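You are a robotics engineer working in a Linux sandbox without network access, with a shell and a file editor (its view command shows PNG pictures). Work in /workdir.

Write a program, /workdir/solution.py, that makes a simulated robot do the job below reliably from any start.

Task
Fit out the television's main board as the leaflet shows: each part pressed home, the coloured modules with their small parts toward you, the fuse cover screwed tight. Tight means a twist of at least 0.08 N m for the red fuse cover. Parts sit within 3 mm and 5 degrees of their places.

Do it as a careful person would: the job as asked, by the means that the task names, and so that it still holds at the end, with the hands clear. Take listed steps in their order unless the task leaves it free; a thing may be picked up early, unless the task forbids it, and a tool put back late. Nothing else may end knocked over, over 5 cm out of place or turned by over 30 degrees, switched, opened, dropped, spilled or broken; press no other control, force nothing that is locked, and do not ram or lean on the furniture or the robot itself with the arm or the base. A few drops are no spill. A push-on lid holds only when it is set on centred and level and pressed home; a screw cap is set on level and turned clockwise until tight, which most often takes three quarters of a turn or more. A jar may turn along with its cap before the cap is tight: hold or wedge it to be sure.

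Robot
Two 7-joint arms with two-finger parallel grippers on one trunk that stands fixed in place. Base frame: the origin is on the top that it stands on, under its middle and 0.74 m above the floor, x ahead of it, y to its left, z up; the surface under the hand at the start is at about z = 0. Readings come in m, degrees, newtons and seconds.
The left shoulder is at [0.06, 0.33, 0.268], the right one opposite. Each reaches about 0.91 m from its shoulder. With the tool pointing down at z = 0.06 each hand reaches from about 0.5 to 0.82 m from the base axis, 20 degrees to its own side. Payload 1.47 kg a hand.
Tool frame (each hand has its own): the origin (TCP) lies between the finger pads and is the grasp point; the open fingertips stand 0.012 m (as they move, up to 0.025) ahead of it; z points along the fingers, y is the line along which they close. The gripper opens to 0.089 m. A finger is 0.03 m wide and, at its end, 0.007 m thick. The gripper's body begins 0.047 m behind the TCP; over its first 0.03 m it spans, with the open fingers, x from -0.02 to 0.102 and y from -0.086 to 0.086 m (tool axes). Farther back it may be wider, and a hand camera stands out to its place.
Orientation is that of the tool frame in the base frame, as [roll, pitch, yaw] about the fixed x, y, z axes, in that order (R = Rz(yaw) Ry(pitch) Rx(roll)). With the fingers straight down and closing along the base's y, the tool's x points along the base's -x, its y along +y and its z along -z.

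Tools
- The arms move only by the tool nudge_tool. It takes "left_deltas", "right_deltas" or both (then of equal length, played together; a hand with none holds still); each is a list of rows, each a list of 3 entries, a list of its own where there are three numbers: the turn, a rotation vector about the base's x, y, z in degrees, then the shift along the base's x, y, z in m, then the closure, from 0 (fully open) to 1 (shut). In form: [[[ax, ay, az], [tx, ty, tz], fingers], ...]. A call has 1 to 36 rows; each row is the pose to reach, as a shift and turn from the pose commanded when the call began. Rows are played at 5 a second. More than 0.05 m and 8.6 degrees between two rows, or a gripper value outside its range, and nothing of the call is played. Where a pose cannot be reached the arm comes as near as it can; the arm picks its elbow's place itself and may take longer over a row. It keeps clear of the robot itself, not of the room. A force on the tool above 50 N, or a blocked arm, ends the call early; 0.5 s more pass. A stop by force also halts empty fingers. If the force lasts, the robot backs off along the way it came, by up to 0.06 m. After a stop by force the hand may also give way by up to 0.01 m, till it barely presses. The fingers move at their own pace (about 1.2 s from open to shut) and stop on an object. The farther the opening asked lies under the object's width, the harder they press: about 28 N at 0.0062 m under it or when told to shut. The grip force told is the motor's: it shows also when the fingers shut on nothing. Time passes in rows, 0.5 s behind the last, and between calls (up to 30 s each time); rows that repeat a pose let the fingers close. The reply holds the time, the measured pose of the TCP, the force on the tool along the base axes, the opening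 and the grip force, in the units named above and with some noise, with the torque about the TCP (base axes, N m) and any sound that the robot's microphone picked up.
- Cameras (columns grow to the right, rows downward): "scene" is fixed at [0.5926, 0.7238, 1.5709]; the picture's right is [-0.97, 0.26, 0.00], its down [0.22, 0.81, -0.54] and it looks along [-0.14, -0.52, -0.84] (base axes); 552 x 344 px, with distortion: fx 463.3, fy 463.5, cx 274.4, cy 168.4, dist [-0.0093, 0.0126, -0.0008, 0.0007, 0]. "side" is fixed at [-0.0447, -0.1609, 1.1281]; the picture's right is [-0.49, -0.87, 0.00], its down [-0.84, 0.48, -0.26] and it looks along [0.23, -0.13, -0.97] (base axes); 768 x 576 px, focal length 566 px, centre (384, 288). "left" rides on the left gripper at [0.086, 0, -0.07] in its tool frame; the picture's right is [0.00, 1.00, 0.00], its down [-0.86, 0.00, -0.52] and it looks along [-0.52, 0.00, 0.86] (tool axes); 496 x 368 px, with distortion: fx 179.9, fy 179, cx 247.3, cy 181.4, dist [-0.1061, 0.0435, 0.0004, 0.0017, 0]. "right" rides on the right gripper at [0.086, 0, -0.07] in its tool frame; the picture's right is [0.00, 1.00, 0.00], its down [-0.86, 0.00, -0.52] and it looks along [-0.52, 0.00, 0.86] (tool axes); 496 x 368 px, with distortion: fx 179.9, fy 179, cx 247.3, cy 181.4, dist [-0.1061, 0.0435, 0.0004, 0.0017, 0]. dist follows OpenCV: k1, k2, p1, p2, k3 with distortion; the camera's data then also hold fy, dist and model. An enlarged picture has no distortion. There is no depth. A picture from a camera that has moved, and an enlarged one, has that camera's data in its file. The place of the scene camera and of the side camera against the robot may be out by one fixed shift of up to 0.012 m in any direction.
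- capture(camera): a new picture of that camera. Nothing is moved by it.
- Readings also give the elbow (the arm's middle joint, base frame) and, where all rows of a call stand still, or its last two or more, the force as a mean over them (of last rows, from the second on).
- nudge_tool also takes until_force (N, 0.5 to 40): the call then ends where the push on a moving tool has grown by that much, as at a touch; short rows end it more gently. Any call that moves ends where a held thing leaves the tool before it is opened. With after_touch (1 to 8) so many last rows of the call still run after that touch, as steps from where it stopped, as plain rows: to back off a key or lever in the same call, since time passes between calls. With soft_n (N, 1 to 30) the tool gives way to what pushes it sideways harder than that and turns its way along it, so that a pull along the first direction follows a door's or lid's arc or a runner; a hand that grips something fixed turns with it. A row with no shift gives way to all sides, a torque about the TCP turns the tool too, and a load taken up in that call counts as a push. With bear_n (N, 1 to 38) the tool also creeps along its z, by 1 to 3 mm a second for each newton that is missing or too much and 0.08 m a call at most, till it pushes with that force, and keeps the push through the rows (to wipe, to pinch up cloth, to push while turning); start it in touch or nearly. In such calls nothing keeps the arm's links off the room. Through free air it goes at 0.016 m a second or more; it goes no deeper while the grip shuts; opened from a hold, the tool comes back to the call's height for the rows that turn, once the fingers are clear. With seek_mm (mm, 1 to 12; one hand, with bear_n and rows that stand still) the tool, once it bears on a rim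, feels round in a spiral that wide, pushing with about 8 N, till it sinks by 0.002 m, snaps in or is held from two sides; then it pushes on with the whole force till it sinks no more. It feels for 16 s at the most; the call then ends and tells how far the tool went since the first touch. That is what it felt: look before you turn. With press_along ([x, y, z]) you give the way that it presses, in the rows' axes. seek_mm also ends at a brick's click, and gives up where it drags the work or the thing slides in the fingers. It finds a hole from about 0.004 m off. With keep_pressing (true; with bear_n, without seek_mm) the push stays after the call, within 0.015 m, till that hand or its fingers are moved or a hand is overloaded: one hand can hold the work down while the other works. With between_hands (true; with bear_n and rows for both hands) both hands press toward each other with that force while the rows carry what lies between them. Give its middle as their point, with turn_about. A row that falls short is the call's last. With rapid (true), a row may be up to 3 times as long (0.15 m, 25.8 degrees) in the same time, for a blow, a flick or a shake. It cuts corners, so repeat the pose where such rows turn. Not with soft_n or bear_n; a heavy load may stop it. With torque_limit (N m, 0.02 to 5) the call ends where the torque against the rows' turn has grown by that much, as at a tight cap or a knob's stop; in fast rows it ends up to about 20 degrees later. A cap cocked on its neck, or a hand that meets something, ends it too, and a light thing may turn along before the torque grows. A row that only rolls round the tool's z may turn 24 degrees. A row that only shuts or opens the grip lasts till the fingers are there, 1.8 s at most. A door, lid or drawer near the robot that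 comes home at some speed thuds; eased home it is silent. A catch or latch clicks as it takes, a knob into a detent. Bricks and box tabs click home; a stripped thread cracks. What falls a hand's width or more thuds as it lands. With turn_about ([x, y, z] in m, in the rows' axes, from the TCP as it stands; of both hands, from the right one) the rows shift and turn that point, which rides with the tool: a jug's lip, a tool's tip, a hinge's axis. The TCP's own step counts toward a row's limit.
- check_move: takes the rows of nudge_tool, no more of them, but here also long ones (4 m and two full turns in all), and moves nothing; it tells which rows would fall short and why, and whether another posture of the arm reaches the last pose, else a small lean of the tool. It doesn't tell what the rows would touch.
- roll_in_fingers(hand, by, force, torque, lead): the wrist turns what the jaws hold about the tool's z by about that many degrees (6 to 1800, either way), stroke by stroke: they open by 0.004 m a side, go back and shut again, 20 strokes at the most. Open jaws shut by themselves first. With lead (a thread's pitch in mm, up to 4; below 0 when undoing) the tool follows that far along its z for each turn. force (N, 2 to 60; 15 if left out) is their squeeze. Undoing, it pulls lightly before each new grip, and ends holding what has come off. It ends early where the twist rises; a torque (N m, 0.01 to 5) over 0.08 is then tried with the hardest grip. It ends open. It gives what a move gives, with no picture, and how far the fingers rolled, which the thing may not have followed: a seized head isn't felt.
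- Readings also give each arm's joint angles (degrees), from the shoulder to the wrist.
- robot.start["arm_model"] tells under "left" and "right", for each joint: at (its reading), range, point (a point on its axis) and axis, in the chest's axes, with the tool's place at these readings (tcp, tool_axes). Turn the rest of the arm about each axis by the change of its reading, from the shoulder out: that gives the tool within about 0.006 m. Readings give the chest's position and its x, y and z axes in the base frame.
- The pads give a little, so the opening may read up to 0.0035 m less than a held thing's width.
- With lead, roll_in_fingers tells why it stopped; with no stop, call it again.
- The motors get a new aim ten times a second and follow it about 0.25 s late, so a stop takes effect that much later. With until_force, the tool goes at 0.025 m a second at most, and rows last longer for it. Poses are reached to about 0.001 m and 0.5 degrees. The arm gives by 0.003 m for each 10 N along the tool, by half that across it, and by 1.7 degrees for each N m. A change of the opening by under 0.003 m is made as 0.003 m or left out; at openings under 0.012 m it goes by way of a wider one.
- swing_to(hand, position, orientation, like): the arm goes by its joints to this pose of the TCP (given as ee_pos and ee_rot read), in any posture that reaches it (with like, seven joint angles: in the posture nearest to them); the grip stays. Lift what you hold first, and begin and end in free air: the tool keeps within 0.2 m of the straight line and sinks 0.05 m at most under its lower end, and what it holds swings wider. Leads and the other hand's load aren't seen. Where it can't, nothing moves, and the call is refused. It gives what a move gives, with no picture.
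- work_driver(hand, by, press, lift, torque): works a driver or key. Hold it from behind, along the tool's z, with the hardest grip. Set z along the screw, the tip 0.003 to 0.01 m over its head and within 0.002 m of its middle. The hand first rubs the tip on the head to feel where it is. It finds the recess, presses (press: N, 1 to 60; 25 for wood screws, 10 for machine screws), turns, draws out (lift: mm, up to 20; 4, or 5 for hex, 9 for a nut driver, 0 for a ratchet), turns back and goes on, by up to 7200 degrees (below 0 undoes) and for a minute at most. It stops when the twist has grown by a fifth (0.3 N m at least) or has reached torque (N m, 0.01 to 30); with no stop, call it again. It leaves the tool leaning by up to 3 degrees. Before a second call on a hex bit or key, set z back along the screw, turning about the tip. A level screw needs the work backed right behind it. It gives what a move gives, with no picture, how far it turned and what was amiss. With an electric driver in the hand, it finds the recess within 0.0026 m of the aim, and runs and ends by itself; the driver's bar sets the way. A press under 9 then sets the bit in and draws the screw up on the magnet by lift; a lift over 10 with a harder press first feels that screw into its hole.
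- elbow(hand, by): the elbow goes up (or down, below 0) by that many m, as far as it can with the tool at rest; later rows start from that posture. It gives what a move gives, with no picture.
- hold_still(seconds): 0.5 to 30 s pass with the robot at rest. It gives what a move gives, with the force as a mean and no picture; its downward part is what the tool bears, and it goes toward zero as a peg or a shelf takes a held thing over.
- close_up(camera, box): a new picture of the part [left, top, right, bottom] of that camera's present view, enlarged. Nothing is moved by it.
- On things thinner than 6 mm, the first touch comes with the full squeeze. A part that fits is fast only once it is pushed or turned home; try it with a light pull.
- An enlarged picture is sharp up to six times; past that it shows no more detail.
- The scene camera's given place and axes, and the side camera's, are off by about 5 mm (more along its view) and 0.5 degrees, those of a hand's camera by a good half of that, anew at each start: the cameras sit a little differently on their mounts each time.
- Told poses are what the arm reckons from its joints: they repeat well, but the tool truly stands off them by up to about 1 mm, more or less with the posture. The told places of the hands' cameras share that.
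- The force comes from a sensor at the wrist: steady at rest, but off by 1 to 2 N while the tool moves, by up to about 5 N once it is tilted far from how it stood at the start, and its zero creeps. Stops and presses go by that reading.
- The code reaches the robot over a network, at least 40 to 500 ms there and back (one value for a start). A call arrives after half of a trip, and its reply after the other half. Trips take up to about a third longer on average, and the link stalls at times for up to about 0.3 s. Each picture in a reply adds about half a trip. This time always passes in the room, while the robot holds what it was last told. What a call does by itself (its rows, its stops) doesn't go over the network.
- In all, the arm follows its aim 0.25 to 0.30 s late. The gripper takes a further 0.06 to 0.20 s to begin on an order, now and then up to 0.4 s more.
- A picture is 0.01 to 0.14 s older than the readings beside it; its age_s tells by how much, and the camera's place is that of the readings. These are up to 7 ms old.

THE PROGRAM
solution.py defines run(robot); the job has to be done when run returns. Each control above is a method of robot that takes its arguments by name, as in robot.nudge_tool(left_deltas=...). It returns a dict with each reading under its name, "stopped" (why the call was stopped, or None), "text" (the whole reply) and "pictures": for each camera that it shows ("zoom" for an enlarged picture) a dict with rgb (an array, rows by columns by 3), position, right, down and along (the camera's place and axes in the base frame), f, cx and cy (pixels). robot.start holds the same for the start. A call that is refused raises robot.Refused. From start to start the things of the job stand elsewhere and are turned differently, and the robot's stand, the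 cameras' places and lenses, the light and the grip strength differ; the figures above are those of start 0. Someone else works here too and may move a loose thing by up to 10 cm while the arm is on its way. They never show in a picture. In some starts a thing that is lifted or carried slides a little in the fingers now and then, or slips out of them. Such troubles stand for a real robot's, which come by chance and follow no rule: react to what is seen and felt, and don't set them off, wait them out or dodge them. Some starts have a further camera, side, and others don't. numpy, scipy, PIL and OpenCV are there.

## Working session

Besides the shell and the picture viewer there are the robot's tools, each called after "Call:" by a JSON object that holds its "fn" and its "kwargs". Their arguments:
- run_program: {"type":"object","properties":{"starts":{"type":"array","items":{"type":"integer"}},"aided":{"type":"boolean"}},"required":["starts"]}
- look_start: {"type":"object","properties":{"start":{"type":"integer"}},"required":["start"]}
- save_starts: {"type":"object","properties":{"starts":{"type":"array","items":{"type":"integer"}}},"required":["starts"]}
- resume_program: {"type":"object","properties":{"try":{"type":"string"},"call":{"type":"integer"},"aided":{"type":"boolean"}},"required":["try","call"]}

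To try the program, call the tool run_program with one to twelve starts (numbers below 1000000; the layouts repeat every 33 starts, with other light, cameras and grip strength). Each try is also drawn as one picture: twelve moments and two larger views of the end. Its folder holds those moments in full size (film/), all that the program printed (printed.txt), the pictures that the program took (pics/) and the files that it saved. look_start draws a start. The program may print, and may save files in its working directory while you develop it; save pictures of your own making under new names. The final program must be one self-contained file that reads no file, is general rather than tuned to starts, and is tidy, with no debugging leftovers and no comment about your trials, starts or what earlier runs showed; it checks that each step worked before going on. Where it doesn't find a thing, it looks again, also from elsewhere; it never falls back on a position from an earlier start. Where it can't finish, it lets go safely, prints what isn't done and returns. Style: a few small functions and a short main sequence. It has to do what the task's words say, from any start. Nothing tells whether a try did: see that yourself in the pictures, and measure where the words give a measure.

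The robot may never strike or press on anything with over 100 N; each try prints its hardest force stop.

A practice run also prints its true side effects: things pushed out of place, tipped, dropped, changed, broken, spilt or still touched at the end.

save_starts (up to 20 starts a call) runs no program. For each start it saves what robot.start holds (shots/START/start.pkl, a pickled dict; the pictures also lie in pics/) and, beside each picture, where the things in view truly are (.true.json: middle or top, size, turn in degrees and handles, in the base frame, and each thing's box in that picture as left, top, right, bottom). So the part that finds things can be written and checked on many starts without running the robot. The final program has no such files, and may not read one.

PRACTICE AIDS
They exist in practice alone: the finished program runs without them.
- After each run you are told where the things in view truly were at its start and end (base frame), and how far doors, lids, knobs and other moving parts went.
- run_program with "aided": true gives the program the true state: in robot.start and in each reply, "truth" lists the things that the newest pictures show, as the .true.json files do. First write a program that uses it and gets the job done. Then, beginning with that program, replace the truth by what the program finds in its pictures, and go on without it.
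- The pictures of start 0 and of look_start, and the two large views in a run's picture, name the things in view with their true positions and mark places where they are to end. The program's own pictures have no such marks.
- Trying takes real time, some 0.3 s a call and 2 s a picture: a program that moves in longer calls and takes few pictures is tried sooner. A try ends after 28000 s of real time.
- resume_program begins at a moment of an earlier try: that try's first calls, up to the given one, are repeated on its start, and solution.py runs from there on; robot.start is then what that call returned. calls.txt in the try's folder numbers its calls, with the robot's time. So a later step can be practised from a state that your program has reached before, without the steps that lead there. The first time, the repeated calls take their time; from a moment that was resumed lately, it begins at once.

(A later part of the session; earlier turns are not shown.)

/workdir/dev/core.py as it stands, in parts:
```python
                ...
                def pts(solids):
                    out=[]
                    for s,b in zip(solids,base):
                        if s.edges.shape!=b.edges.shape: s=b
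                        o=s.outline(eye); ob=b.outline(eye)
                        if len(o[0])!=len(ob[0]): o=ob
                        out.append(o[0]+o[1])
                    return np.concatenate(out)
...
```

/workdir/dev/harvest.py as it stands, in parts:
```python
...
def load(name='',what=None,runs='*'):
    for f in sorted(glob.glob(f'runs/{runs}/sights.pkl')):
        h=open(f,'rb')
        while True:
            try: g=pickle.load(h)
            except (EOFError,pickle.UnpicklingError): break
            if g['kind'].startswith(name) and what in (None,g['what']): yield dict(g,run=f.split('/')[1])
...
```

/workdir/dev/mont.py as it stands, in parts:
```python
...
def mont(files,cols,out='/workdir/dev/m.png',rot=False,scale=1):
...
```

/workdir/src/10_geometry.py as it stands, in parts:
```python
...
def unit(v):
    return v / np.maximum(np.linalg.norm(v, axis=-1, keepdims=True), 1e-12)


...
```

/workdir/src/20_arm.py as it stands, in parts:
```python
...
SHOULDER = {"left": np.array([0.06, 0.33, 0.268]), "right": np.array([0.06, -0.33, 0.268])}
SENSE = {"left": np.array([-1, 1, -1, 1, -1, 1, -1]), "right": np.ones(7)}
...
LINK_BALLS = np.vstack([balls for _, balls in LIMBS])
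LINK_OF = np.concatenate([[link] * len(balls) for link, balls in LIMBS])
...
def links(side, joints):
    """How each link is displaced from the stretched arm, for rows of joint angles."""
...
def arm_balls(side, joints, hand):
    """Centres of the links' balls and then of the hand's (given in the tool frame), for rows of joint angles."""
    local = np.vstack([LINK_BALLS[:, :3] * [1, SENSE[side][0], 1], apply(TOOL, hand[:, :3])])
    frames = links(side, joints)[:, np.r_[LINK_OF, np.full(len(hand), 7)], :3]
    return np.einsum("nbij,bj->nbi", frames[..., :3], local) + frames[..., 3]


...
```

```bash
cd /workdir && export OMP_NUM_THREADS=1 OPENBLAS_NUM_THREADS=1 && grep -m1 locate runs/029_start446/log.txt; grep -n 'heat sink \[6\|heat sink \[59' runs/029_start446/log.txt | cut -c1-130 | head -3; cat dev/t46.py | head -20; python3 dev/t46.py 330 029_start446:671 029_start446:680 029_start446:704; cp dev/m.png dev/m1.png; ls runs/029_start449/film runs/029_start449/pics | head -30; ls start0/pics
```

```text
   7    12 locate_bench(2s) [361.3  60.3   0. ] leaflet [ 211.3 -117.1    0. ]
18: 194   350 inspect(4s) heat sink [612 173  17] -> NOTHING  (hea:0.14 hea*:0.09)
19: 202   367 inspect(2s) heat sink [618 157  13] ->  [608.7 157.8  17.2] z[99 12  6] y[  8 -88  48]  (hea:0.30 hea*:0.08)
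93: 646  1184 inspect(2s) heat sink [609 158  17] -> NOTHING  (hea:0.05 hea*:0.03)
# t46.py run:call ... raw and fitted crops of kept sights (any kind of entry)
from harvest import *
ims=[]; size=int(sys.argv[1])
for a in sys.argv[2:]:
    run,call=a.split(':')
    for g in load('',None,run):
        if abs(g['call']-int(call))>0: continue
        k=NAMED[g['kind']]; t=truth_of(g)
        for d in g['sights']:
            s=unpack(d); print(a,g['what'],k.name,'gain',judge(k.skin,g['pose'][None],[s])[:,0],'sup %.2f'%align(k.solids,g['pose'],[s],spread(.01,.01),(.8,))[1])
            for im in (s.view.rgb[...,::-1].astype(np.uint8),draw(s.view,[(k.solids,g['pose'])],K=2)):
                f=size/max(im.shape); ims.append(cv2.resize(im,None,fx=f,fy=f,interpolation=cv2.INTER_AREA))
mont(ims,4)
029_start446:671 free heat sink gain [1006.63  449.88] sup 0.08
029_start446:671 free heat sink gain [843.07 446.99] sup 0.69
029_start446:680 free heat sink gain [330.32 550.68] sup 0.02
029_start446:680 free heat sink gain [110.11 430.47] sup 0.05
029_start446:704 free heat sink gain [1501.12  392.51] sup 0.09
029_start446:704 free heat sink gain [781.51 446.69] sup 0.34
runs/029_start449/film:
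00_0s.png
01_73s.png
02_201s.png
03_391s.png
04_748s.png
05_1024s.png
06_1550s.png
07_2119s.png
08_2606s.png
09_3041s.png
10_3739s.png
11_4172s.png

runs/029_start449/pics:
000_left.json
000_left.png
000_right.json
000_right.png
000_scene.json
000_scene.png
000_side.json
000_side.png
006_zoom.json
006_zoom.png
008_zoom.json
008_zoom.png
013_zoom.json
013_zoom.png
017_zoom.json
000_left.json
000_left.png
000_right.json
000_right.png
000_scene.json
000_scene.png
000_side.json
000_side.png
```

View /workdir/dev/m1.png

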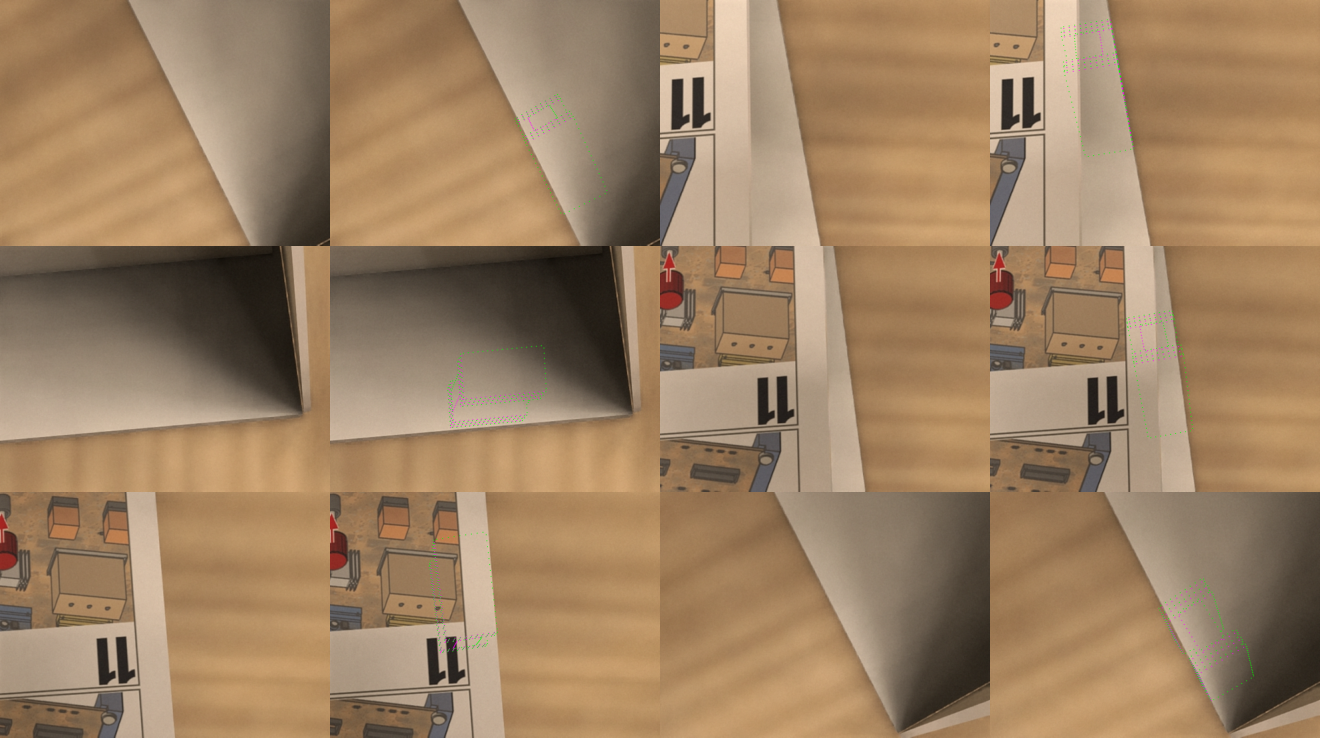

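View /workdir/runs/029_start449/film.png

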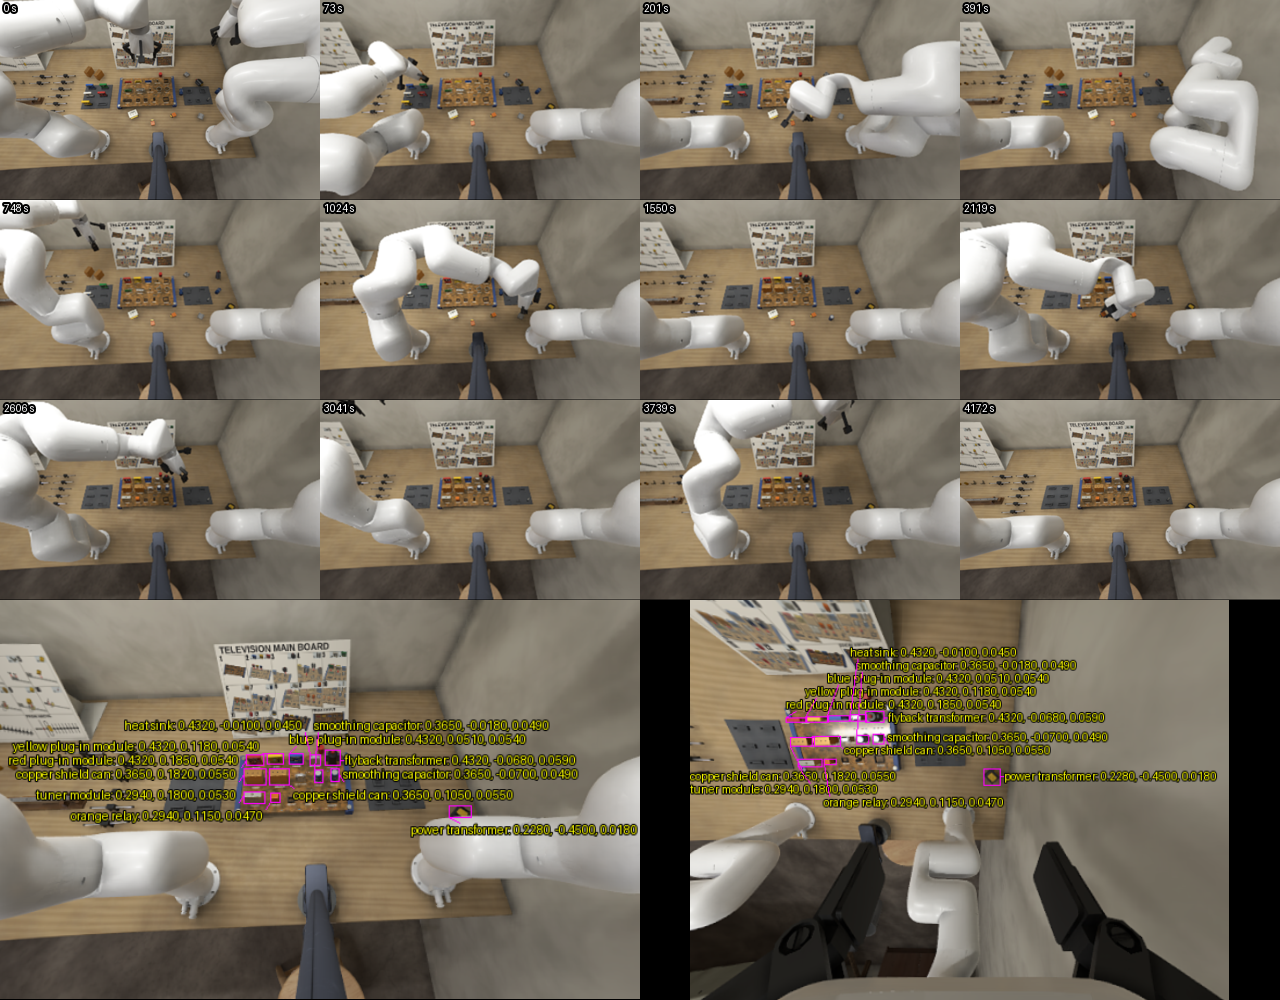

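```bash
cd /workdir && export OMP_NUM_THREADS=1 OPENBLAS_NUM_THREADS=1 && for f in runs/02[3-9]*/log.txt; do echo -n "$(echo $f | cut -c15-17):$(grep -m1 locate_bench $f | sed 's/.*leaflet \[//; s/\]//' | awk '{printf "%d,%d",$1,$2}') "; done; echo; grep -h 'blocked' runs/*/log.txt | grep -v SETBACK | cut -c1-110 | sort | uniq | head -20; grep -l blocked runs/*/log.txt; cat > /tmp/t.py <<'E'
from core import *
for q in ([26,-36,-1,154,13,92,-145],[19,-43,0,154,11,101,-156]):
    q=np.array(q,float); c=arm_balls('right',q[None],np.empty((0,4)))[0]; e=c[:,1]-LINK_BALLS[:,3]
    F=links('right',q[None])[0]
    for l in range(1,7):
        i=np.flatnonzero(LINK_OF==l); k=i[e[i].argmin()]; print(l,(LINK_BALLS[k]*1e3).round(),'at',(c[k]*1e3).round(),'extent',round(e[k]*1e3),'wall dir in link',(F[l,:3,:3].T@-Y).round(2))
E
PYTHONPATH=dev python3 /tmp/t.py; grep calibrate runs/029_start449/log.txt | cut -c1-140
```

```text
330:224,-7 331:220,25 334:226,-4 339:186,52 342:220,-2 352:222,0 356:224,0 360:221,23 363:222,-1 368:223,0 372:192,54 375:223,-1 365:203,1 366:154,-54 370:209,10 374:224,0 377:225,21 381:203,-10 386:222,0 391:220,-1 398:204,0 401:223,0 405:191,53 409:222,0 412:221,10 418:222,5 423:222,0 427:223,8 430:219,25 431:214,1 432:153,-51 433:223,-3 434:223,0 435:222,17 436:209,10 437:212,-37 438:187,54 439:206,-37 440:224,0 441:222,-1 442:223,0 443:224,22 444:222,0 445:218,10 446:211,-117 447:208,-7 448:193,78 449:214,11 450:209,-19 451:221,-1 452:222,0 453:218,-57 
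 916  1467    . swing_to stopped (left hand): the arm was blocked; the commanded pose is now the mea []
1452  2335    . swing_to stopped (right hand): the arm was blocked (forearm on something outside); t []
1506  2436    . swing_to stopped (right hand): the arm was blocked (forearm on something outside); t []
1507  2438    . swing_to stopped (right hand): the arm was blocked (forearm on something outside); t []
1508  2441    . swing_to stopped (right hand): the arm was blocked; the commanded pose is now the me []
1509  2444    . swing_to stopped (right hand): the arm was blocked (forearm on something outside); t []
1846  2912    . swing_to stopped (right hand): the arm was blocked (forearm on something outside); t []
runs/017_start5/log.txt
runs/023_start339/log.txt
runs/029_start449/log.txt
  20    30 calibrate(3s) left mount [-0.4  1.  -0.4 -0.2  0.1 -0. ] board [358.   59.7  -0.1  -0.    0.    0. ]
  34    50 calibrate(3s) right mount [-0.1 -3.7  5.3  0.2  0.1  0.2] board [359.1  60.5   0.5  -0.   -0.    0.2]Traceback (most recent call last):
  File "/tmp/t.py", line 1, in <module>
    from core import *
  File "/workdir/dev/core.py", line 3, in <module>
    for _f in sorted(glob.glob('/workdir/src/[0-8]*.py')): exec(compile(open(_f).read(),_f,'exec'))
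                                                           ~~~~^^^^^^^^^^^^^^^^^^^^^^^^^^^^^^^^^^^^
  File "/workdir/src/00_head.py", line 9, in <module>
    import cv2
ModuleNotFoundError: No module named 'cv2'
```

View /workdir/runs/029_start449/film/03_391s.png

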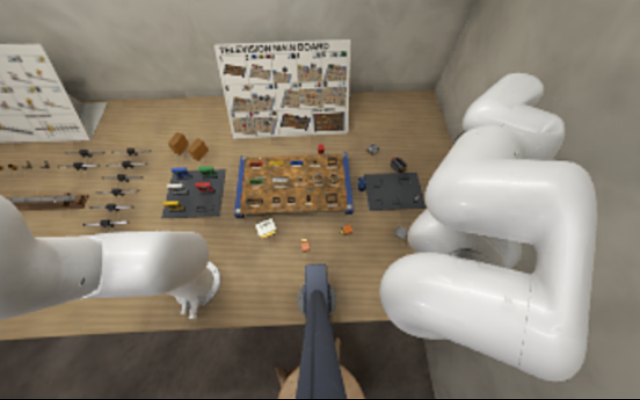

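```bash
cd /workdir && export OMP_NUM_THREADS=1 OPENBLAS_NUM_THREADS=1 && cp /tmp/t.py dev/t65.py && python3 dev/t65.py; grep -h -B1 -A1 'blocked' runs/017_start5/log.txt runs/023_start339/log.txt | cut -c1-140 | head -8;  grep -m1 locate runs/017_start5/log.txt; python3 dev/t64.py 017_start5 916 1506-1509 2>&1 | tail -5; cat dev/rec.py | head -40
```

```text
1 [  0.   0. -70.  52.] at [  60. -330.  198.] extent -382 wall dir in link [-0.44 -0.9   0.  ]
2 [  0.   0. 200.  48.] at [ -46. -382.  430.] extent -430 wall dir in link [-0.35 -0.9   0.26]
3 [ 52.   0. 293.  48.] at [ -57. -388.  536.] extent -436 wall dir in link [-0.34 -0.9   0.26]
4 [ 52. -60. 293.  46.] at [ -30. -442.  536.] extent -488 wall dir in link [ 0.19 -0.9  -0.38]
5 [-25. -60. 530.  33.] at [ 185. -338.  481.] extent -371 wall dir in link [-0.02 -0.92 -0.38]
6 [-25. -55. 635.  43.] at [ 268. -294.  432.] extent -337 wall dir in link [ 0.38 -0.92 -0.  ]
1 [  0.   0. -70.  52.] at [  60. -330.  198.] extent -382 wall dir in link [-0.33 -0.95  0.  ]
2 [  0.   0. 200.  48.] at [ -69. -374.  414.] extent -422 wall dir in link [-0.24 -0.95  0.22]
3 [ 52.   0. 293.  48.] at [ -93. -383.  518.] extent -431 wall dir in link [-0.24 -0.95  0.22]
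4 [ 52. -60. 293.  46.] at [ -73. -439.  519.] extent -485 wall dir in link [ 0.12 -0.95 -0.3 ]
5 [-25. -68. 560.  35.] at [ 187. -357.  483.] extent -392 wall dir in link [-0.07 -0.95 -0.3 ]
6 [-25. -55. 635.  43.] at [ 250. -322.  458.] extent -365 wall dir in link [ 0.31 -0.95 -0.01]
 906  1437 survey(3s) missing [] fuse [ 289 -476   19]; power  [ 523 -311   17]; tuner [212 -69  10]; fuse c [ 498 -394   13]; relay [ 433 -
 916  1467    . swing_to stopped (left hand): the arm was blocked; the commanded pose is now the mea []
 916  1467 SETBACK the left arm didn't arrive: stopped (left hand): the arm was blocked; the commanded pose is now the measured one
 930  1480 survey(3s) missing [] fuse [ 288 -475   21]; power  [ 523 -311   17]; tuner [212 -69  11]; fuse c [ 498 -394   12]; relay [ 433 -
--
1504  2429 take   sup 0.64 refined [-0.9  1.5 -0.7  0.1 -0.7 -0.7] opening 22.1
1506  2436    . swing_to stopped (right hand): the arm was blocked (forearm on something outside); t []
1506  2436 SETBACK the right arm didn't arrive: stopped (right hand): the arm was blocked (forearm on something outside); the commanded pose
   5     8 locate_bench [356.8 -85.4   0. ] leaflet [232.5  -3.2  -0. ]
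Traceback (most recent call last):
  File "/workdir/dev/t64.py", line 11, in <module>
    name,kw,r=pickle.load(f)
              ~~~~~~~~~~~^^^
EOFError: Ran out of input
import pickle,cv2,numpy as np,glob
def records(run):
    f=open(glob.glob(f'/workdir/runs/{run}')[0]+'/rec.pkl','rb'); out=[]
    while True:
        try: out.append(pickle.load(f))
        except EOFError: return out
def unslim(r):
    return {**r,'pictures':{k:{**p,'rgb':cv2.imdecode(p['rgb'],1)} for k,p in r['pictures'].items()}}
class Stop(BaseException): pass
class Replay:
    class Refused(Exception): pass
    def __init__(s,run,until=10**9): s.R=records(run); s.start=unslim(s.R[0][2]); s.k=0; s.until=until
    def __getattr__(s,name):
        def f(**kw):
            s.k+=1
            if s.k>=len(s.R) or s.k>s.until or s.R[s.k][0]!=name: raise Stop(s.k)
            r=s.R[s.k][2]
            if isinstance(r,str): raise s.Refused(r)
            return unslim(r)
        return f
def replay(run,until=10**9,patch=None):
    """Runs the try's own program on its replies; returns its globals, with the calls of some functions in CALLS."""
    G={'REPLAY':int(run.split('start')[1])+33*4*1000,'__name__':'sol'}
    import sys,types; m=types.ModuleType('sol'); m.__dict__.update(G); sys.modules['sol']=m; G=m.__dict__
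    exec(compile(open(f'/workdir/runs/{run}/solution.py').read(),'sol','exec'),G)
    if patch: patch(G)
    try: G['run'](Replay(run,until))
    except Stop as e: G['STOPPED']=e
    return G
```

```bash
cd /workdir && export OMP_NUM_THREADS=1 OPENBLAS_NUM_THREADS=1 && cat > dev/t66.py <<'E'
# link balls over start pictures
from core import *
ims=[]
for a in sys.argv[1:]:
    run,cam=a.split(':'); name,kw,r=pickle.load(open(glob.glob(f'runs/*_start{run}/rec.pkl')[-1],'rb')); z=r['pictures'][cam]; im=cv2.imdecode(z['rgb'],1)[...,::-1].copy(); K=660/im.shape[1]*1.0; im=cv2.resize(im,None,fx=K,fy=K,interpolation=cv2.INTER_CUBIC)
    for s in SHOULDER:
        q=np.array(r[s+'_joint angles'])*SENSE[s]; c=arm_balls(s,q[None],np.empty((0,4)))[0]; l=(c-z['position'])@np.array([z['right'],z['down'],z['along']]).T
        mask=np.zeros(im.shape[:2],np.uint8)
        for link in range(1,7):
            mask[:]=0
            for p,rad in zip(l[LINK_OF==link],LINK_BALLS[LINK_OF==link,3]):
                if p[2]>.05:
                    d=np.random.default_rng(0).normal(size=(400,3)); pts=p+unit(d)*rad; uv=(pts[:,:2]/pts[:,2:]*z['f']+[z['cx'],z['cy']])*K; cv2.fillConvexPoly(mask,cv2.convexHull(uv.astype(np.int32)),1)
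            cv2.drawContours(im,cv2.findContours(mask,0,1)[0],-1,[(255,0,0),(0,160,0),(0,0,255),(255,0,255),(0,200,255),(255,200,0)][link-1],1)
    ims.append(im)
mont(ims,2)
E
ls runs/029_start44*/pics/000_side.png runs/028*/pics/000_side.png | cut -c15-17 | tr '\n' ' '; python3 dev/t66.py 449:scene 449:side 446:scene 452:scene
```

```text
438 439 440 441 442 443 444 445 446 447 448 449 
```

View /workdir/dev/m.png

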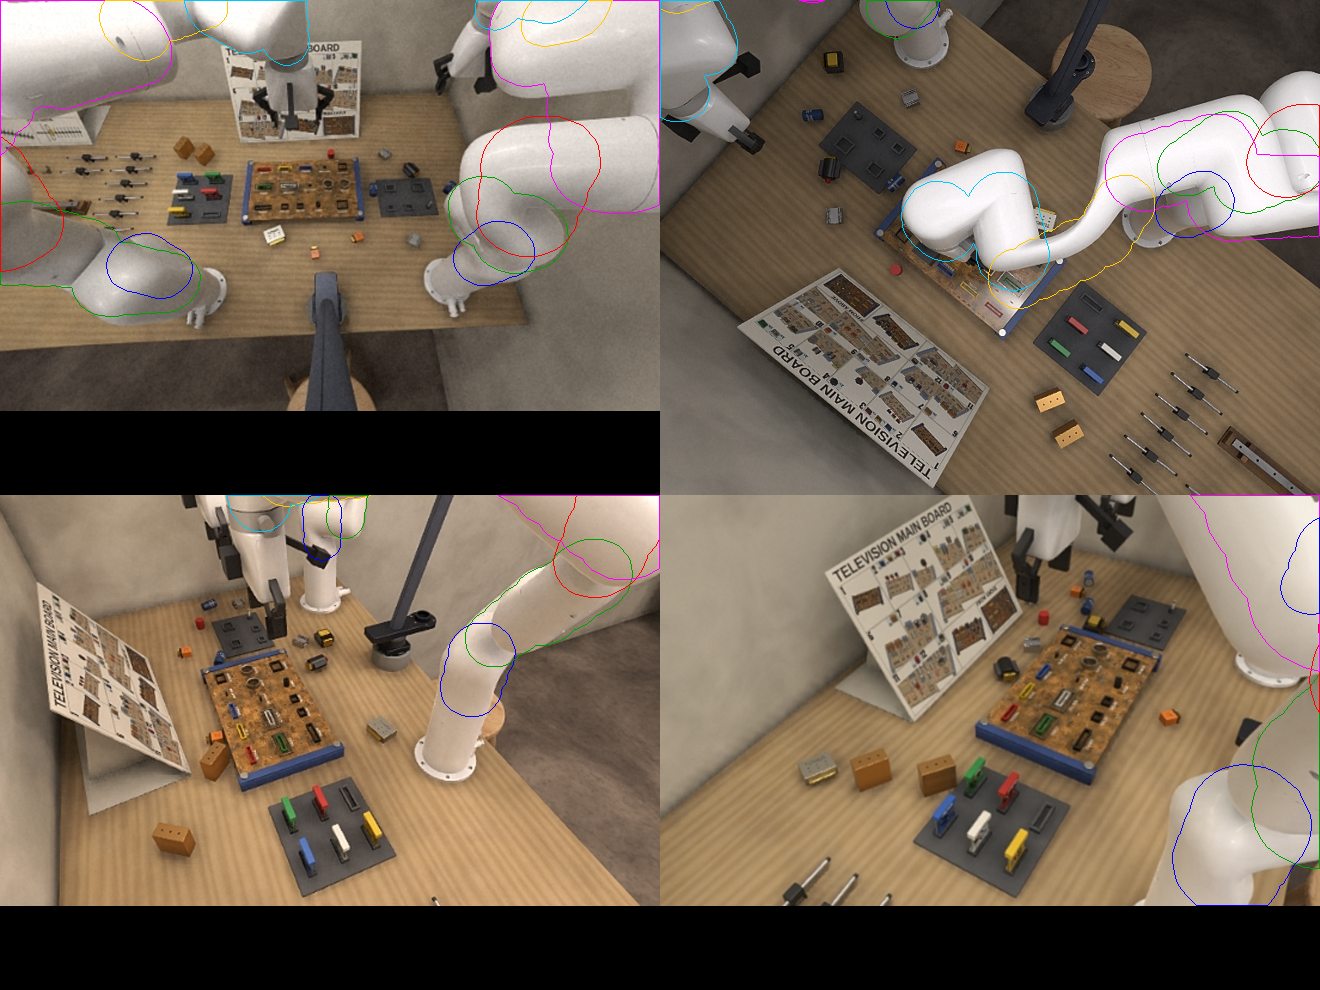

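```bash
cd /workdir; ls; ls src dev | head -150; wc -l src/*.py; cat src/20_arm.py src/25_clearance.py
```

```text
dev
log.txt
looks.pkl
pics
runs
shots
solution.py
src
src_v1
start0
dev:
against.py
ba.py
ba2.py
boardviews.pkl
bound.pkl
bound2.pkl
build.py
cal13.pkl
cal13.py
caps.py
carve.pkl
carve.py
core.py
cover.log
cover.py
edit.py
em.py
fit_board.py
fit_board2.py
fit_leaf.py
fit_left.py
fit_palette.py
fit_parts.py
found13.pkl
harvest.py
hooks.py
keep.py
label0.py
label1.py
label2.py
layouts.png
layouts.py
lib0.py
looks.py
m.png
m1.png
m2.png
mont.py
old
ortho.py
plot_layouts.py
poses13.pkl
rec.py
room.py
s1.py
s10.py
s11.py
s12.py
s13.py
s14.py
s15.py
s2.py
s3.py
s4.py
s5.py
s6.py
s7.py
s8.py
s9.py
step.sh
sum.sh
t1.py
t10.py
t11.py
t12.py
t13.py
t14.py
t15.py
t16.py
t17.py
t18.py
t19.py
t2.py
t20.py
t21.py
t22.py
t23.py
t24.py
t25.py
t26.py
t27.py
t28.py
t29.py
t3.py
t30.py
t31.py
t32.py
t33.py
t34.py
t35.py
t36.py
t37.py
t38.py
t39.py
t4.py
t40.py
t41.py
t42.py
t43.py
t44.py
t45.py
t46.py
t47.py
t48.py
t49.py
t5.py
t50.py
t51.py
t52.py
t53.py
t54.py
t55.py
t56.py
t57.py
t58.py
t59.py
t6.py
t60.py
t61.py
t62.py
t63.py
t64.py
t65.py
t66.py
t7.py
t8.py
t9.py
tones.pkl
ways.py

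src:
00_head.py
10_geometry.py
15_models.py
16_palette.py
20_arm.py
25_clearance.py
30_vision.py
35_search.py
40_motion.py
50_cell.py
55_survey.py
60_plan.py
70_handle.py
75_fasten.py
80_job.py
90_main.py
   14 src/00_head.py
  161 src/10_geometry.py
  122 src/15_models.py
   21 src/16_palette.py
  121 src/20_arm.py
  127 src/25_clearance.py
  177 src/30_vision.py
  210 src/35_search.py
  132 src/40_motion.py
  130 src/50_cell.py
  142 src/55_survey.py
  239 src/60_plan.py
  103 src/70_handle.py
  136 src/75_fasten.py
   89 src/80_job.py
   13 src/90_main.py
 1937 total
# ---------------------------------------------------------------- the arms' geometry
# Joint angles are in degrees and in the right arm's sense; lengths are those of an arm stretched upward.

SHOULDER = {"left": np.array([0.06, 0.33, 0.268]), "right": np.array([0.06, -0.33, 0.268])}
SENSE = {"left": np.array([-1, 1, -1, 1, -1, 1, -1]), "right": np.ones(7)}
ELBOW, WRIST = np.array([0.0525, 0, 0.293]), np.array([-0.025, 0, 0.6355])
TOOL = pose([-0.101, 0, 0.8824], np.diag([-1, -1, 1]))
PIVOTS = np.array([0 * Z, 0 * Z, 0 * Z, ELBOW, WRIST, WRIST, TOOL[:3, 3]])
LOWEST, HIGHEST = np.array([-175, -116, -175, -3, -175, -95, -175]), np.array([175, 118, 175, 181, 175, 178, 175])
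DOWN = pose(axes=np.diag([-1, 1, -1]))
CAMERA = pose([0.086, 0, -0.07], np.array([[0, 1, 0], [-0.8555, 0, -0.5178], [-0.5178, 0, 0.8555]]).T)
WIDEST = 88.9 * MM


def beads(a, b, radius):
    """Balls (centre and radius) that fill a capsule given in mm."""
    count = 1 + int(np.ceil(np.linalg.norm(np.subtract(b, a)) / (0.8 * radius)))
    return np.c_[np.linspace(a, b, count), np.full(count, radius)] * MM


LIMBS = [(0, beads((0, 0, -240), (0, 0, -110), 50)), (1, beads((0, 0, -70), (0, 0, 5), 52)),
         (2, beads((0, 65, 0), (0, 65, 110), 50)), (2, beads((0, 0, 130), (0, 0, 200), 48)),
         (3, beads((15, 0, 230), (52, 0, 293), 48)), (4, beads((52, -60, 293), (-25, -50, 390), 46)),
         (4, beads((-25, 0, 400), (-25, 0, 470), 43)), (5, beads((-25, -30, 500), (-25, -60, 530), 33)),
         (5, beads((-25, -68, 560), (-25, -85, 635), 35)), (6, beads((-25, -55, 635), (-25, 0, 635), 43)),
         (6, beads((-101, 0, 615), (-101, 0, 700), 42))]
LINK_BALLS = np.vstack([balls for _, balls in LIMBS])
LINK_OF = np.concatenate([[link] * len(balls) for link, balls in LIMBS])
BODY_BALLS = np.vstack([beads((0, -14, -105), (0, 14, -105), 38), beads((0, 0, -150), (0, 0, -130), 42),
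                        beads((0, -24, -67), (0, 24, -67), 20), beads((-43, 0, -92), (-43, 0, -106), 19),
                        beads((45, 0, -110), (75, 0, -95), 14), beads((89, -4, -74), (89, 4, -74), 22)])


def tip_ahead(opening):
    """How far the fingertips stand ahead of the TCP."""
    return np.sqrt(0.055 ** 2 - (opening / 2 - 0.009) ** 2) - 0.0299


@cache
def finger_balls(opening):
    """Points on both fingers and balls round their knuckles, in the tool frame."""
    inner, tip = opening / 2 / MM, tip_ahead(opening) / MM
    skin = [(x, y, tip - back, 0) for back in (0, 5, 10, 16, 23, 31, 40, 50) for x in (-15.5, -8, 0, 8, 15.5)
            for y in (inner, inner + 7 + 0.44 * back)]
    finger = np.vstack([np.array(skin) * MM, beads((0, inner + 22, tip - 64), (0, 42, -90), 20)])
    return np.vstack([finger, finger * [1, -1, 1, 1]])


def hand_balls(opening, load=np.empty((0, 3))):
    """The gripper and the points of what it holds, in the tool frame."""
    return np.vstack([BODY_BALLS, finger_balls(opening), np.c_[load, np.zeros(len(load))]])


def spin(axis, degrees):
    cross = np.cross(np.eye(3), axis)
    angle = np.radians(degrees)[..., None, None]
    return np.eye(3) + np.sin(angle) * cross + (1 - np.cos(angle)) * (cross @ cross)


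def links(side, joints):
    """How each link is displaced from the stretched arm, for rows of joint angles."""
    out = np.tile(pose(SHOULDER[side]), (len(joints), 8, 1, 1))
    for j, pivot in enumerate(PIVOTS):
        R, before = spin(Y if j % 2 else Z, joints[:, j]), out[:, j, :3, :3]
        out[:, j + 1, :3, :3] = before @ R
        out[:, j + 1, :3, 3] = out[:, j, :3, 3] + (before @ (pivot - R @ pivot)[..., None])[..., 0]
    return out


def tool_pose(side, joints):
    return links(side, joints[None])[0, 7] @ TOOL


def arm_balls(side, joints, hand):
    """Centres of the links' balls and then of the hand's (given in the tool frame), for rows of joint angles."""
    local = np.vstack([LINK_BALLS[:, :3] * [1, SENSE[side][0], 1], apply(TOOL, hand[:, :3])])
    frames = links(side, joints)[:, np.r_[LINK_OF, np.full(len(hand), 7)], :3]
    return np.einsum("nbij,bj->nbi", frames[..., :3], local) + frames[..., 3]


def postures(side, T):
    """Joint angles that reach the tool pose T: a row for each branch and angle of the last joint, NaN if none."""
    q7 = np.repeat(np.arange(-168.0, 169, 4), 2)
    R6 = T[:3, :3] @ TOOL[:3, :3].T @ spin(Z, -q7)
    seen = (SHOULDER[side] - T[:3, 3]) @ R6 - (WRIST - TOOL[:3, 3])
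    forearm = WRIST - ELBOW
    with np.errstate(invalid="ignore"):
        bend = np.arccos(((seen ** 2).sum(1) - ELBOW @ ELBOW - forearm @ forearm)
                         / (2 * np.linalg.norm(ELBOW) * np.linalg.norm(forearm)))
        q4 = np.degrees(bend + np.arctan2(*ELBOW[::2]) - np.arctan2(*forearm[::2]))
        wanted = -spin(Y, -q4) @ ELBOW - forearm
        q6 = np.degrees(np.resize([1, -1], len(q7)) * np.arccos(wanted[:, 2] / np.hypot(seen[:, 0], seen[:, 2]))
                        - np.arctan2(seen[:, 0], seen[:, 2]))
    tipped = (spin(Y, q6) @ seen[..., None])[..., 0]
    q5 = np.degrees(np.arctan2(0, wanted[:, 0]) - np.arctan2(tipped[:, 1], tipped[:, 0]))
    R3 = R6 @ (spin(Y, q4) @ spin(Z, q5) @ spin(Y, q6)).transpose(0, 2, 1)
    shoulder = np.degrees(np.c_[np.arctan2(R3[:, 1, 2], R3[:, 0, 2]), np.arccos(np.clip(R3[:, 2, 2], -1, 1)),
                                np.arctan2(R3[:, 2, 1], -R3[:, 2, 0])])
    rest = np.c_[q4, q5, q6, q7]
    joints = np.vstack([np.c_[shoulder, rest], np.c_[shoulder * [1, -1, 1] + [180, 0, 180], rest]])
    joints = (joints + 180) % 360 - 180
    joints[~((joints > LOWEST + 4) & (joints < HIGHEST - 4)).all(1)] = np.nan
    return joints


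def casing(balls):
    return block(UNKNOWN, *np.c_[(balls[:, :3] - balls[:, 3:]).min(0), (balls[:, :3] + balls[:, 3:]).max(0)] / MM)


LIMB_SOLIDS = {side: [casing(balls * [1, sense[0], 1, 1]) for _, balls in LIMBS] for side, sense in SENSE.items()}
PALM = block(UNKNOWN, 42, 172, (-160, -47))


def limbs(side, joints, tcp, opening):
    """The arm and its hand as bodies that may hide things."""
    inner, tip = opening / 2 / MM, tip_ahead(opening) / MM
    finger = Solid(UNKNOWN, *([(-16, inner, z), (16, inner, z), (16, inner + thick, z), (-16, inner + thick, z)]
                              for z, thick in ((tip - 75, 42), (tip + 1, 8))))
    frames = links(side, joints[None])[0]
    return [([finger, PALM], tcp), ([finger], tcp @ turn(Z, 180)),
            *(([solid], frames[link]) for solid, (link, _) in zip(LIMB_SOLIDS[side], LIMBS))]
# ---------------------------------------------------------------- keeping clear

FAR, SAFE, LINK_MARGIN, ARMS_APART = 40 * MM, 12 * MM, 8 * MM, 14 * MM
LEVER = np.radians([0.65, 0.65, 0.5, 0.55, 0.3, 0.28, 0.12])        # about how far a degree moves the hand
PARKED = np.array([0.0, -20, 0, 68, 0, 122, 0])
EASY = np.array([90, 70, 90, 150, 175, 175, 175])
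STAND = [drum(UNKNOWN, 100, (0, 78)), block(UNKNOWN, (-105, 78), 66, (72, 135)),
         block(UNKNOWN, (-260, 20), 220, (780, 1300)),
         *(solid for y in (-330, 330) for solid in (drum(UNKNOWN, 128, (0, 12), at=(60, y)),
                                                    block(UNKNOWN, (-40, 60), 60, (0, 55), at=(0, y))))]
MAST = beads((-12, 0, 140), (-190, 0, 800), 38)
OPEN_HAND = hand_balls(WIDEST)
# The robot keeps its hands, which it takes for open ones, this far from the feet of its arms.
KEEP_OUT = np.vstack([balls for y in (-330, 330)
                      for balls in (beads((76, y, 54), (59, y, 139), 63), beads((60, y, 150), (60, y, 270), 55))])


class Obstacles:
    """Boxes round the solids of (solids, pose) bodies, and balls."""

    def __init__(self, bodies, balls):
        boxes = [(T @ pose(solid.middle), solid.half, 0.0) for solids, T in bodies for solid in solids]
        boxes += [(pose(ball[:3]), np.zeros(3), ball[3]) for ball in balls]
        frames, self.half, self.radius = (np.array(column) for column in zip(*boxes))
        self.middle, self.axes = frames[:, :3, 3], frames[:, :3, :3]
        extent = (np.abs(self.axes) @ self.half[..., None])[..., 0] + self.radius[:, None] + FAR
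        self.low, self.high = self.middle - extent, self.middle + extent

    def gaps(self, centres, radii):
        """The least clearance of each row of balls, FAR at most."""
        centres = np.ascontiguousarray(centres.transpose(0, 2, 1))
        low, high = (centres - radii).min(2), (centres + radii).max(2)
        row, box = np.nonzero(((low[:, None] < self.high) & (high[:, None] > self.low)).all(2))
        local = self.axes[box].transpose(0, 2, 1) @ (centres[row] - self.middle[box, :, None])
        out = np.abs(local) - self.half[box, :, None]
        distance = np.sqrt((np.maximum(out, 0) ** 2).sum(1)) + np.minimum(out.max(1), 0)
        gaps = np.full(len(centres), FAR)
        np.minimum.at(gaps, row, (distance - radii).min(1) - self.radius[box])
        return gaps

    def hand_gaps(self, poses, hand):
        poses = np.asarray(poses)
        return np.minimum(*(self.gaps(balls[:, :3] @ poses[:, :3, :3].transpose(0, 2, 1) + poses[:, None, :3, 3], balls[:, 3])
                            for balls in (hand[hand[:, 3] > 0], hand[hand[:, 3] == 0])))

    def link_gaps(self, side, joints, hand):
        """Clearance of the links from these obstacles, and of the links and the hand from one another."""
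        hand = hand[(hand[:, 3] > 0) | (np.arange(len(hand)) % 9 == 0)]
        centres = arm_balls(side, joints, hand)
        radii, link = np.r_[LINK_BALLS[:, 3], hand[:, 3]], np.r_[LINK_OF, np.full(len(hand), 7)]
        a, b = np.nonzero((link - link[:, None] >= 3) | ((link == 7) & (link[:, None] == 5)))
        room = radii[a] + radii[b] + 14 * MM * (link[a] < 5)
        own = (np.linalg.norm(centres[:, a] - centres[:, b], axis=2) - room).min(1)
        limbs = (link >= 2) & (link < 7)
        return np.minimum(own, self.gaps(centres[:, limbs], radii[limbs] + LINK_MARGIN))

    def arm_gaps(self, side, joints, hand):
        tools = links(side, joints)[:, 7] @ TOOL
        return np.min([self.link_gaps(side, joints, hand), self.hand_gaps(tools, hand),
                       ARM_FEET.hand_gaps(tools, OPEN_HAND)], axis=0)


ARM_FEET = Obstacles([], KEEP_OUT)


def stride(a, b):
    return np.linalg.norm((b - a) * LEVER, axis=-1)


def find_way(side, start, goal, hand, obstacles, rng, detour=False):
    """Postures to pass through from start to goal with straight moves of the joints, or None."""
    def gaps(joints):
        return obstacles.arm_gaps(side, joints, hand)

    def free(a, b):
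        line = np.linspace(a, b, 3 + int(stride(a, b) / (12 * MM)))
        need = np.minimum(SAFE, np.minimum(*(gap - 2 * MM + 0.1 * stride(end, line) for end, gap in ends)))
        return all((gaps(line[part]) >= need[part]).all() for part in np.s_[::4, :])

    ends = list(zip((start, goal), gaps(np.array([start, goal]))))
    if not detour and free(start, goal):
        return [goal]
    for scatter in (20, 35, 55):
        share = rng.choice([0, 0.25, 0.5, 0.75, 1], (160, 1))
        raised = rng.random((160, 1)) * scatter / 55
        nodes = (start + share * (goal - start)) * (1 - raised) + raised * PARKED
        nodes = np.clip(nodes + rng.normal(size=nodes.shape) * scatter * 0.6, LOWEST + 8, HIGHEST - 8)
        nodes = nodes[(nodes[:, 1] > -55) & ((links(side, nodes)[:, 7] @ TOOL)[:, 0, 3] > 0.15)]
        nodes = np.vstack([start, goal, nodes[gaps(nodes) > 2 * SAFE][:60]])
        length, checked = stride(nodes[:, None], nodes) + 0.1, set()
        length[:2, :2] = 0
        for _ in range(80):
            before = dijkstra(length, indices=1, return_predecessors=True)[1]
            way = [0]
            while way[-1] > 1 or len(way) == 1:
                way.append(before[way[-1]])
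            if way[-1] < 0:
                break
            for a, b in zip(way, way[1:]):
                if (a, b) not in checked and not free(nodes[a], nodes[b]):
                    length[a, b] = length[b, a] = 0
                    break
                checked.add((a, b))
            else:
                return list(nodes[way[1:]])
    return None


def reachable(side, poses, hand, obstacles, near):
    """The best posture for moving straight through the tool poses: (cost, joints at the first), or None."""
    room = ARM_FEET.hand_gaps(poses, OPEN_HAND).min()
    if room < 1 * MM:
        return None
    rows = np.array([postures(side, T) for T in poses])
    rows = rows[:, (rows[..., 5] > 10).all(0) & (stride(rows[:-1], rows[1:]) < 0.3).all(0)]
    slack = np.minimum(rows - LOWEST, HIGHEST - rows).min((0, 2))
    elbows = links(side, rows[-1])[:, 3, 2] @ np.r_[ELBOW, 1]
    cost = (0.5 * stride(near, rows[0]) + 0.02 * np.maximum(20 - slack, 0) + 2 * (0.56 - elbows)
            + 0.01 * np.maximum(45 - rows[..., 3].min(0), 0) + 0.01 * np.maximum(np.abs(rows[0]) - EASY, 0).sum(1)
            + 0.2 * np.maximum(rows[..., 3].max(0) - 170, 0))
    for some in np.split(np.argsort(cost), [6]):
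        if len(some):
            gap = np.min([obstacles.link_gaps(side, joints[some], hand) for joints in rows], 0)
            total = np.where(gap < 4 * MM, np.inf, cost[some] + 15 * np.maximum(0.025 - gap, 0))
            if total.min() < np.inf:
                return total.min() + 60 * max(0, 0.02 - room), rows[0, some[total.argmin()]]
    return None
```

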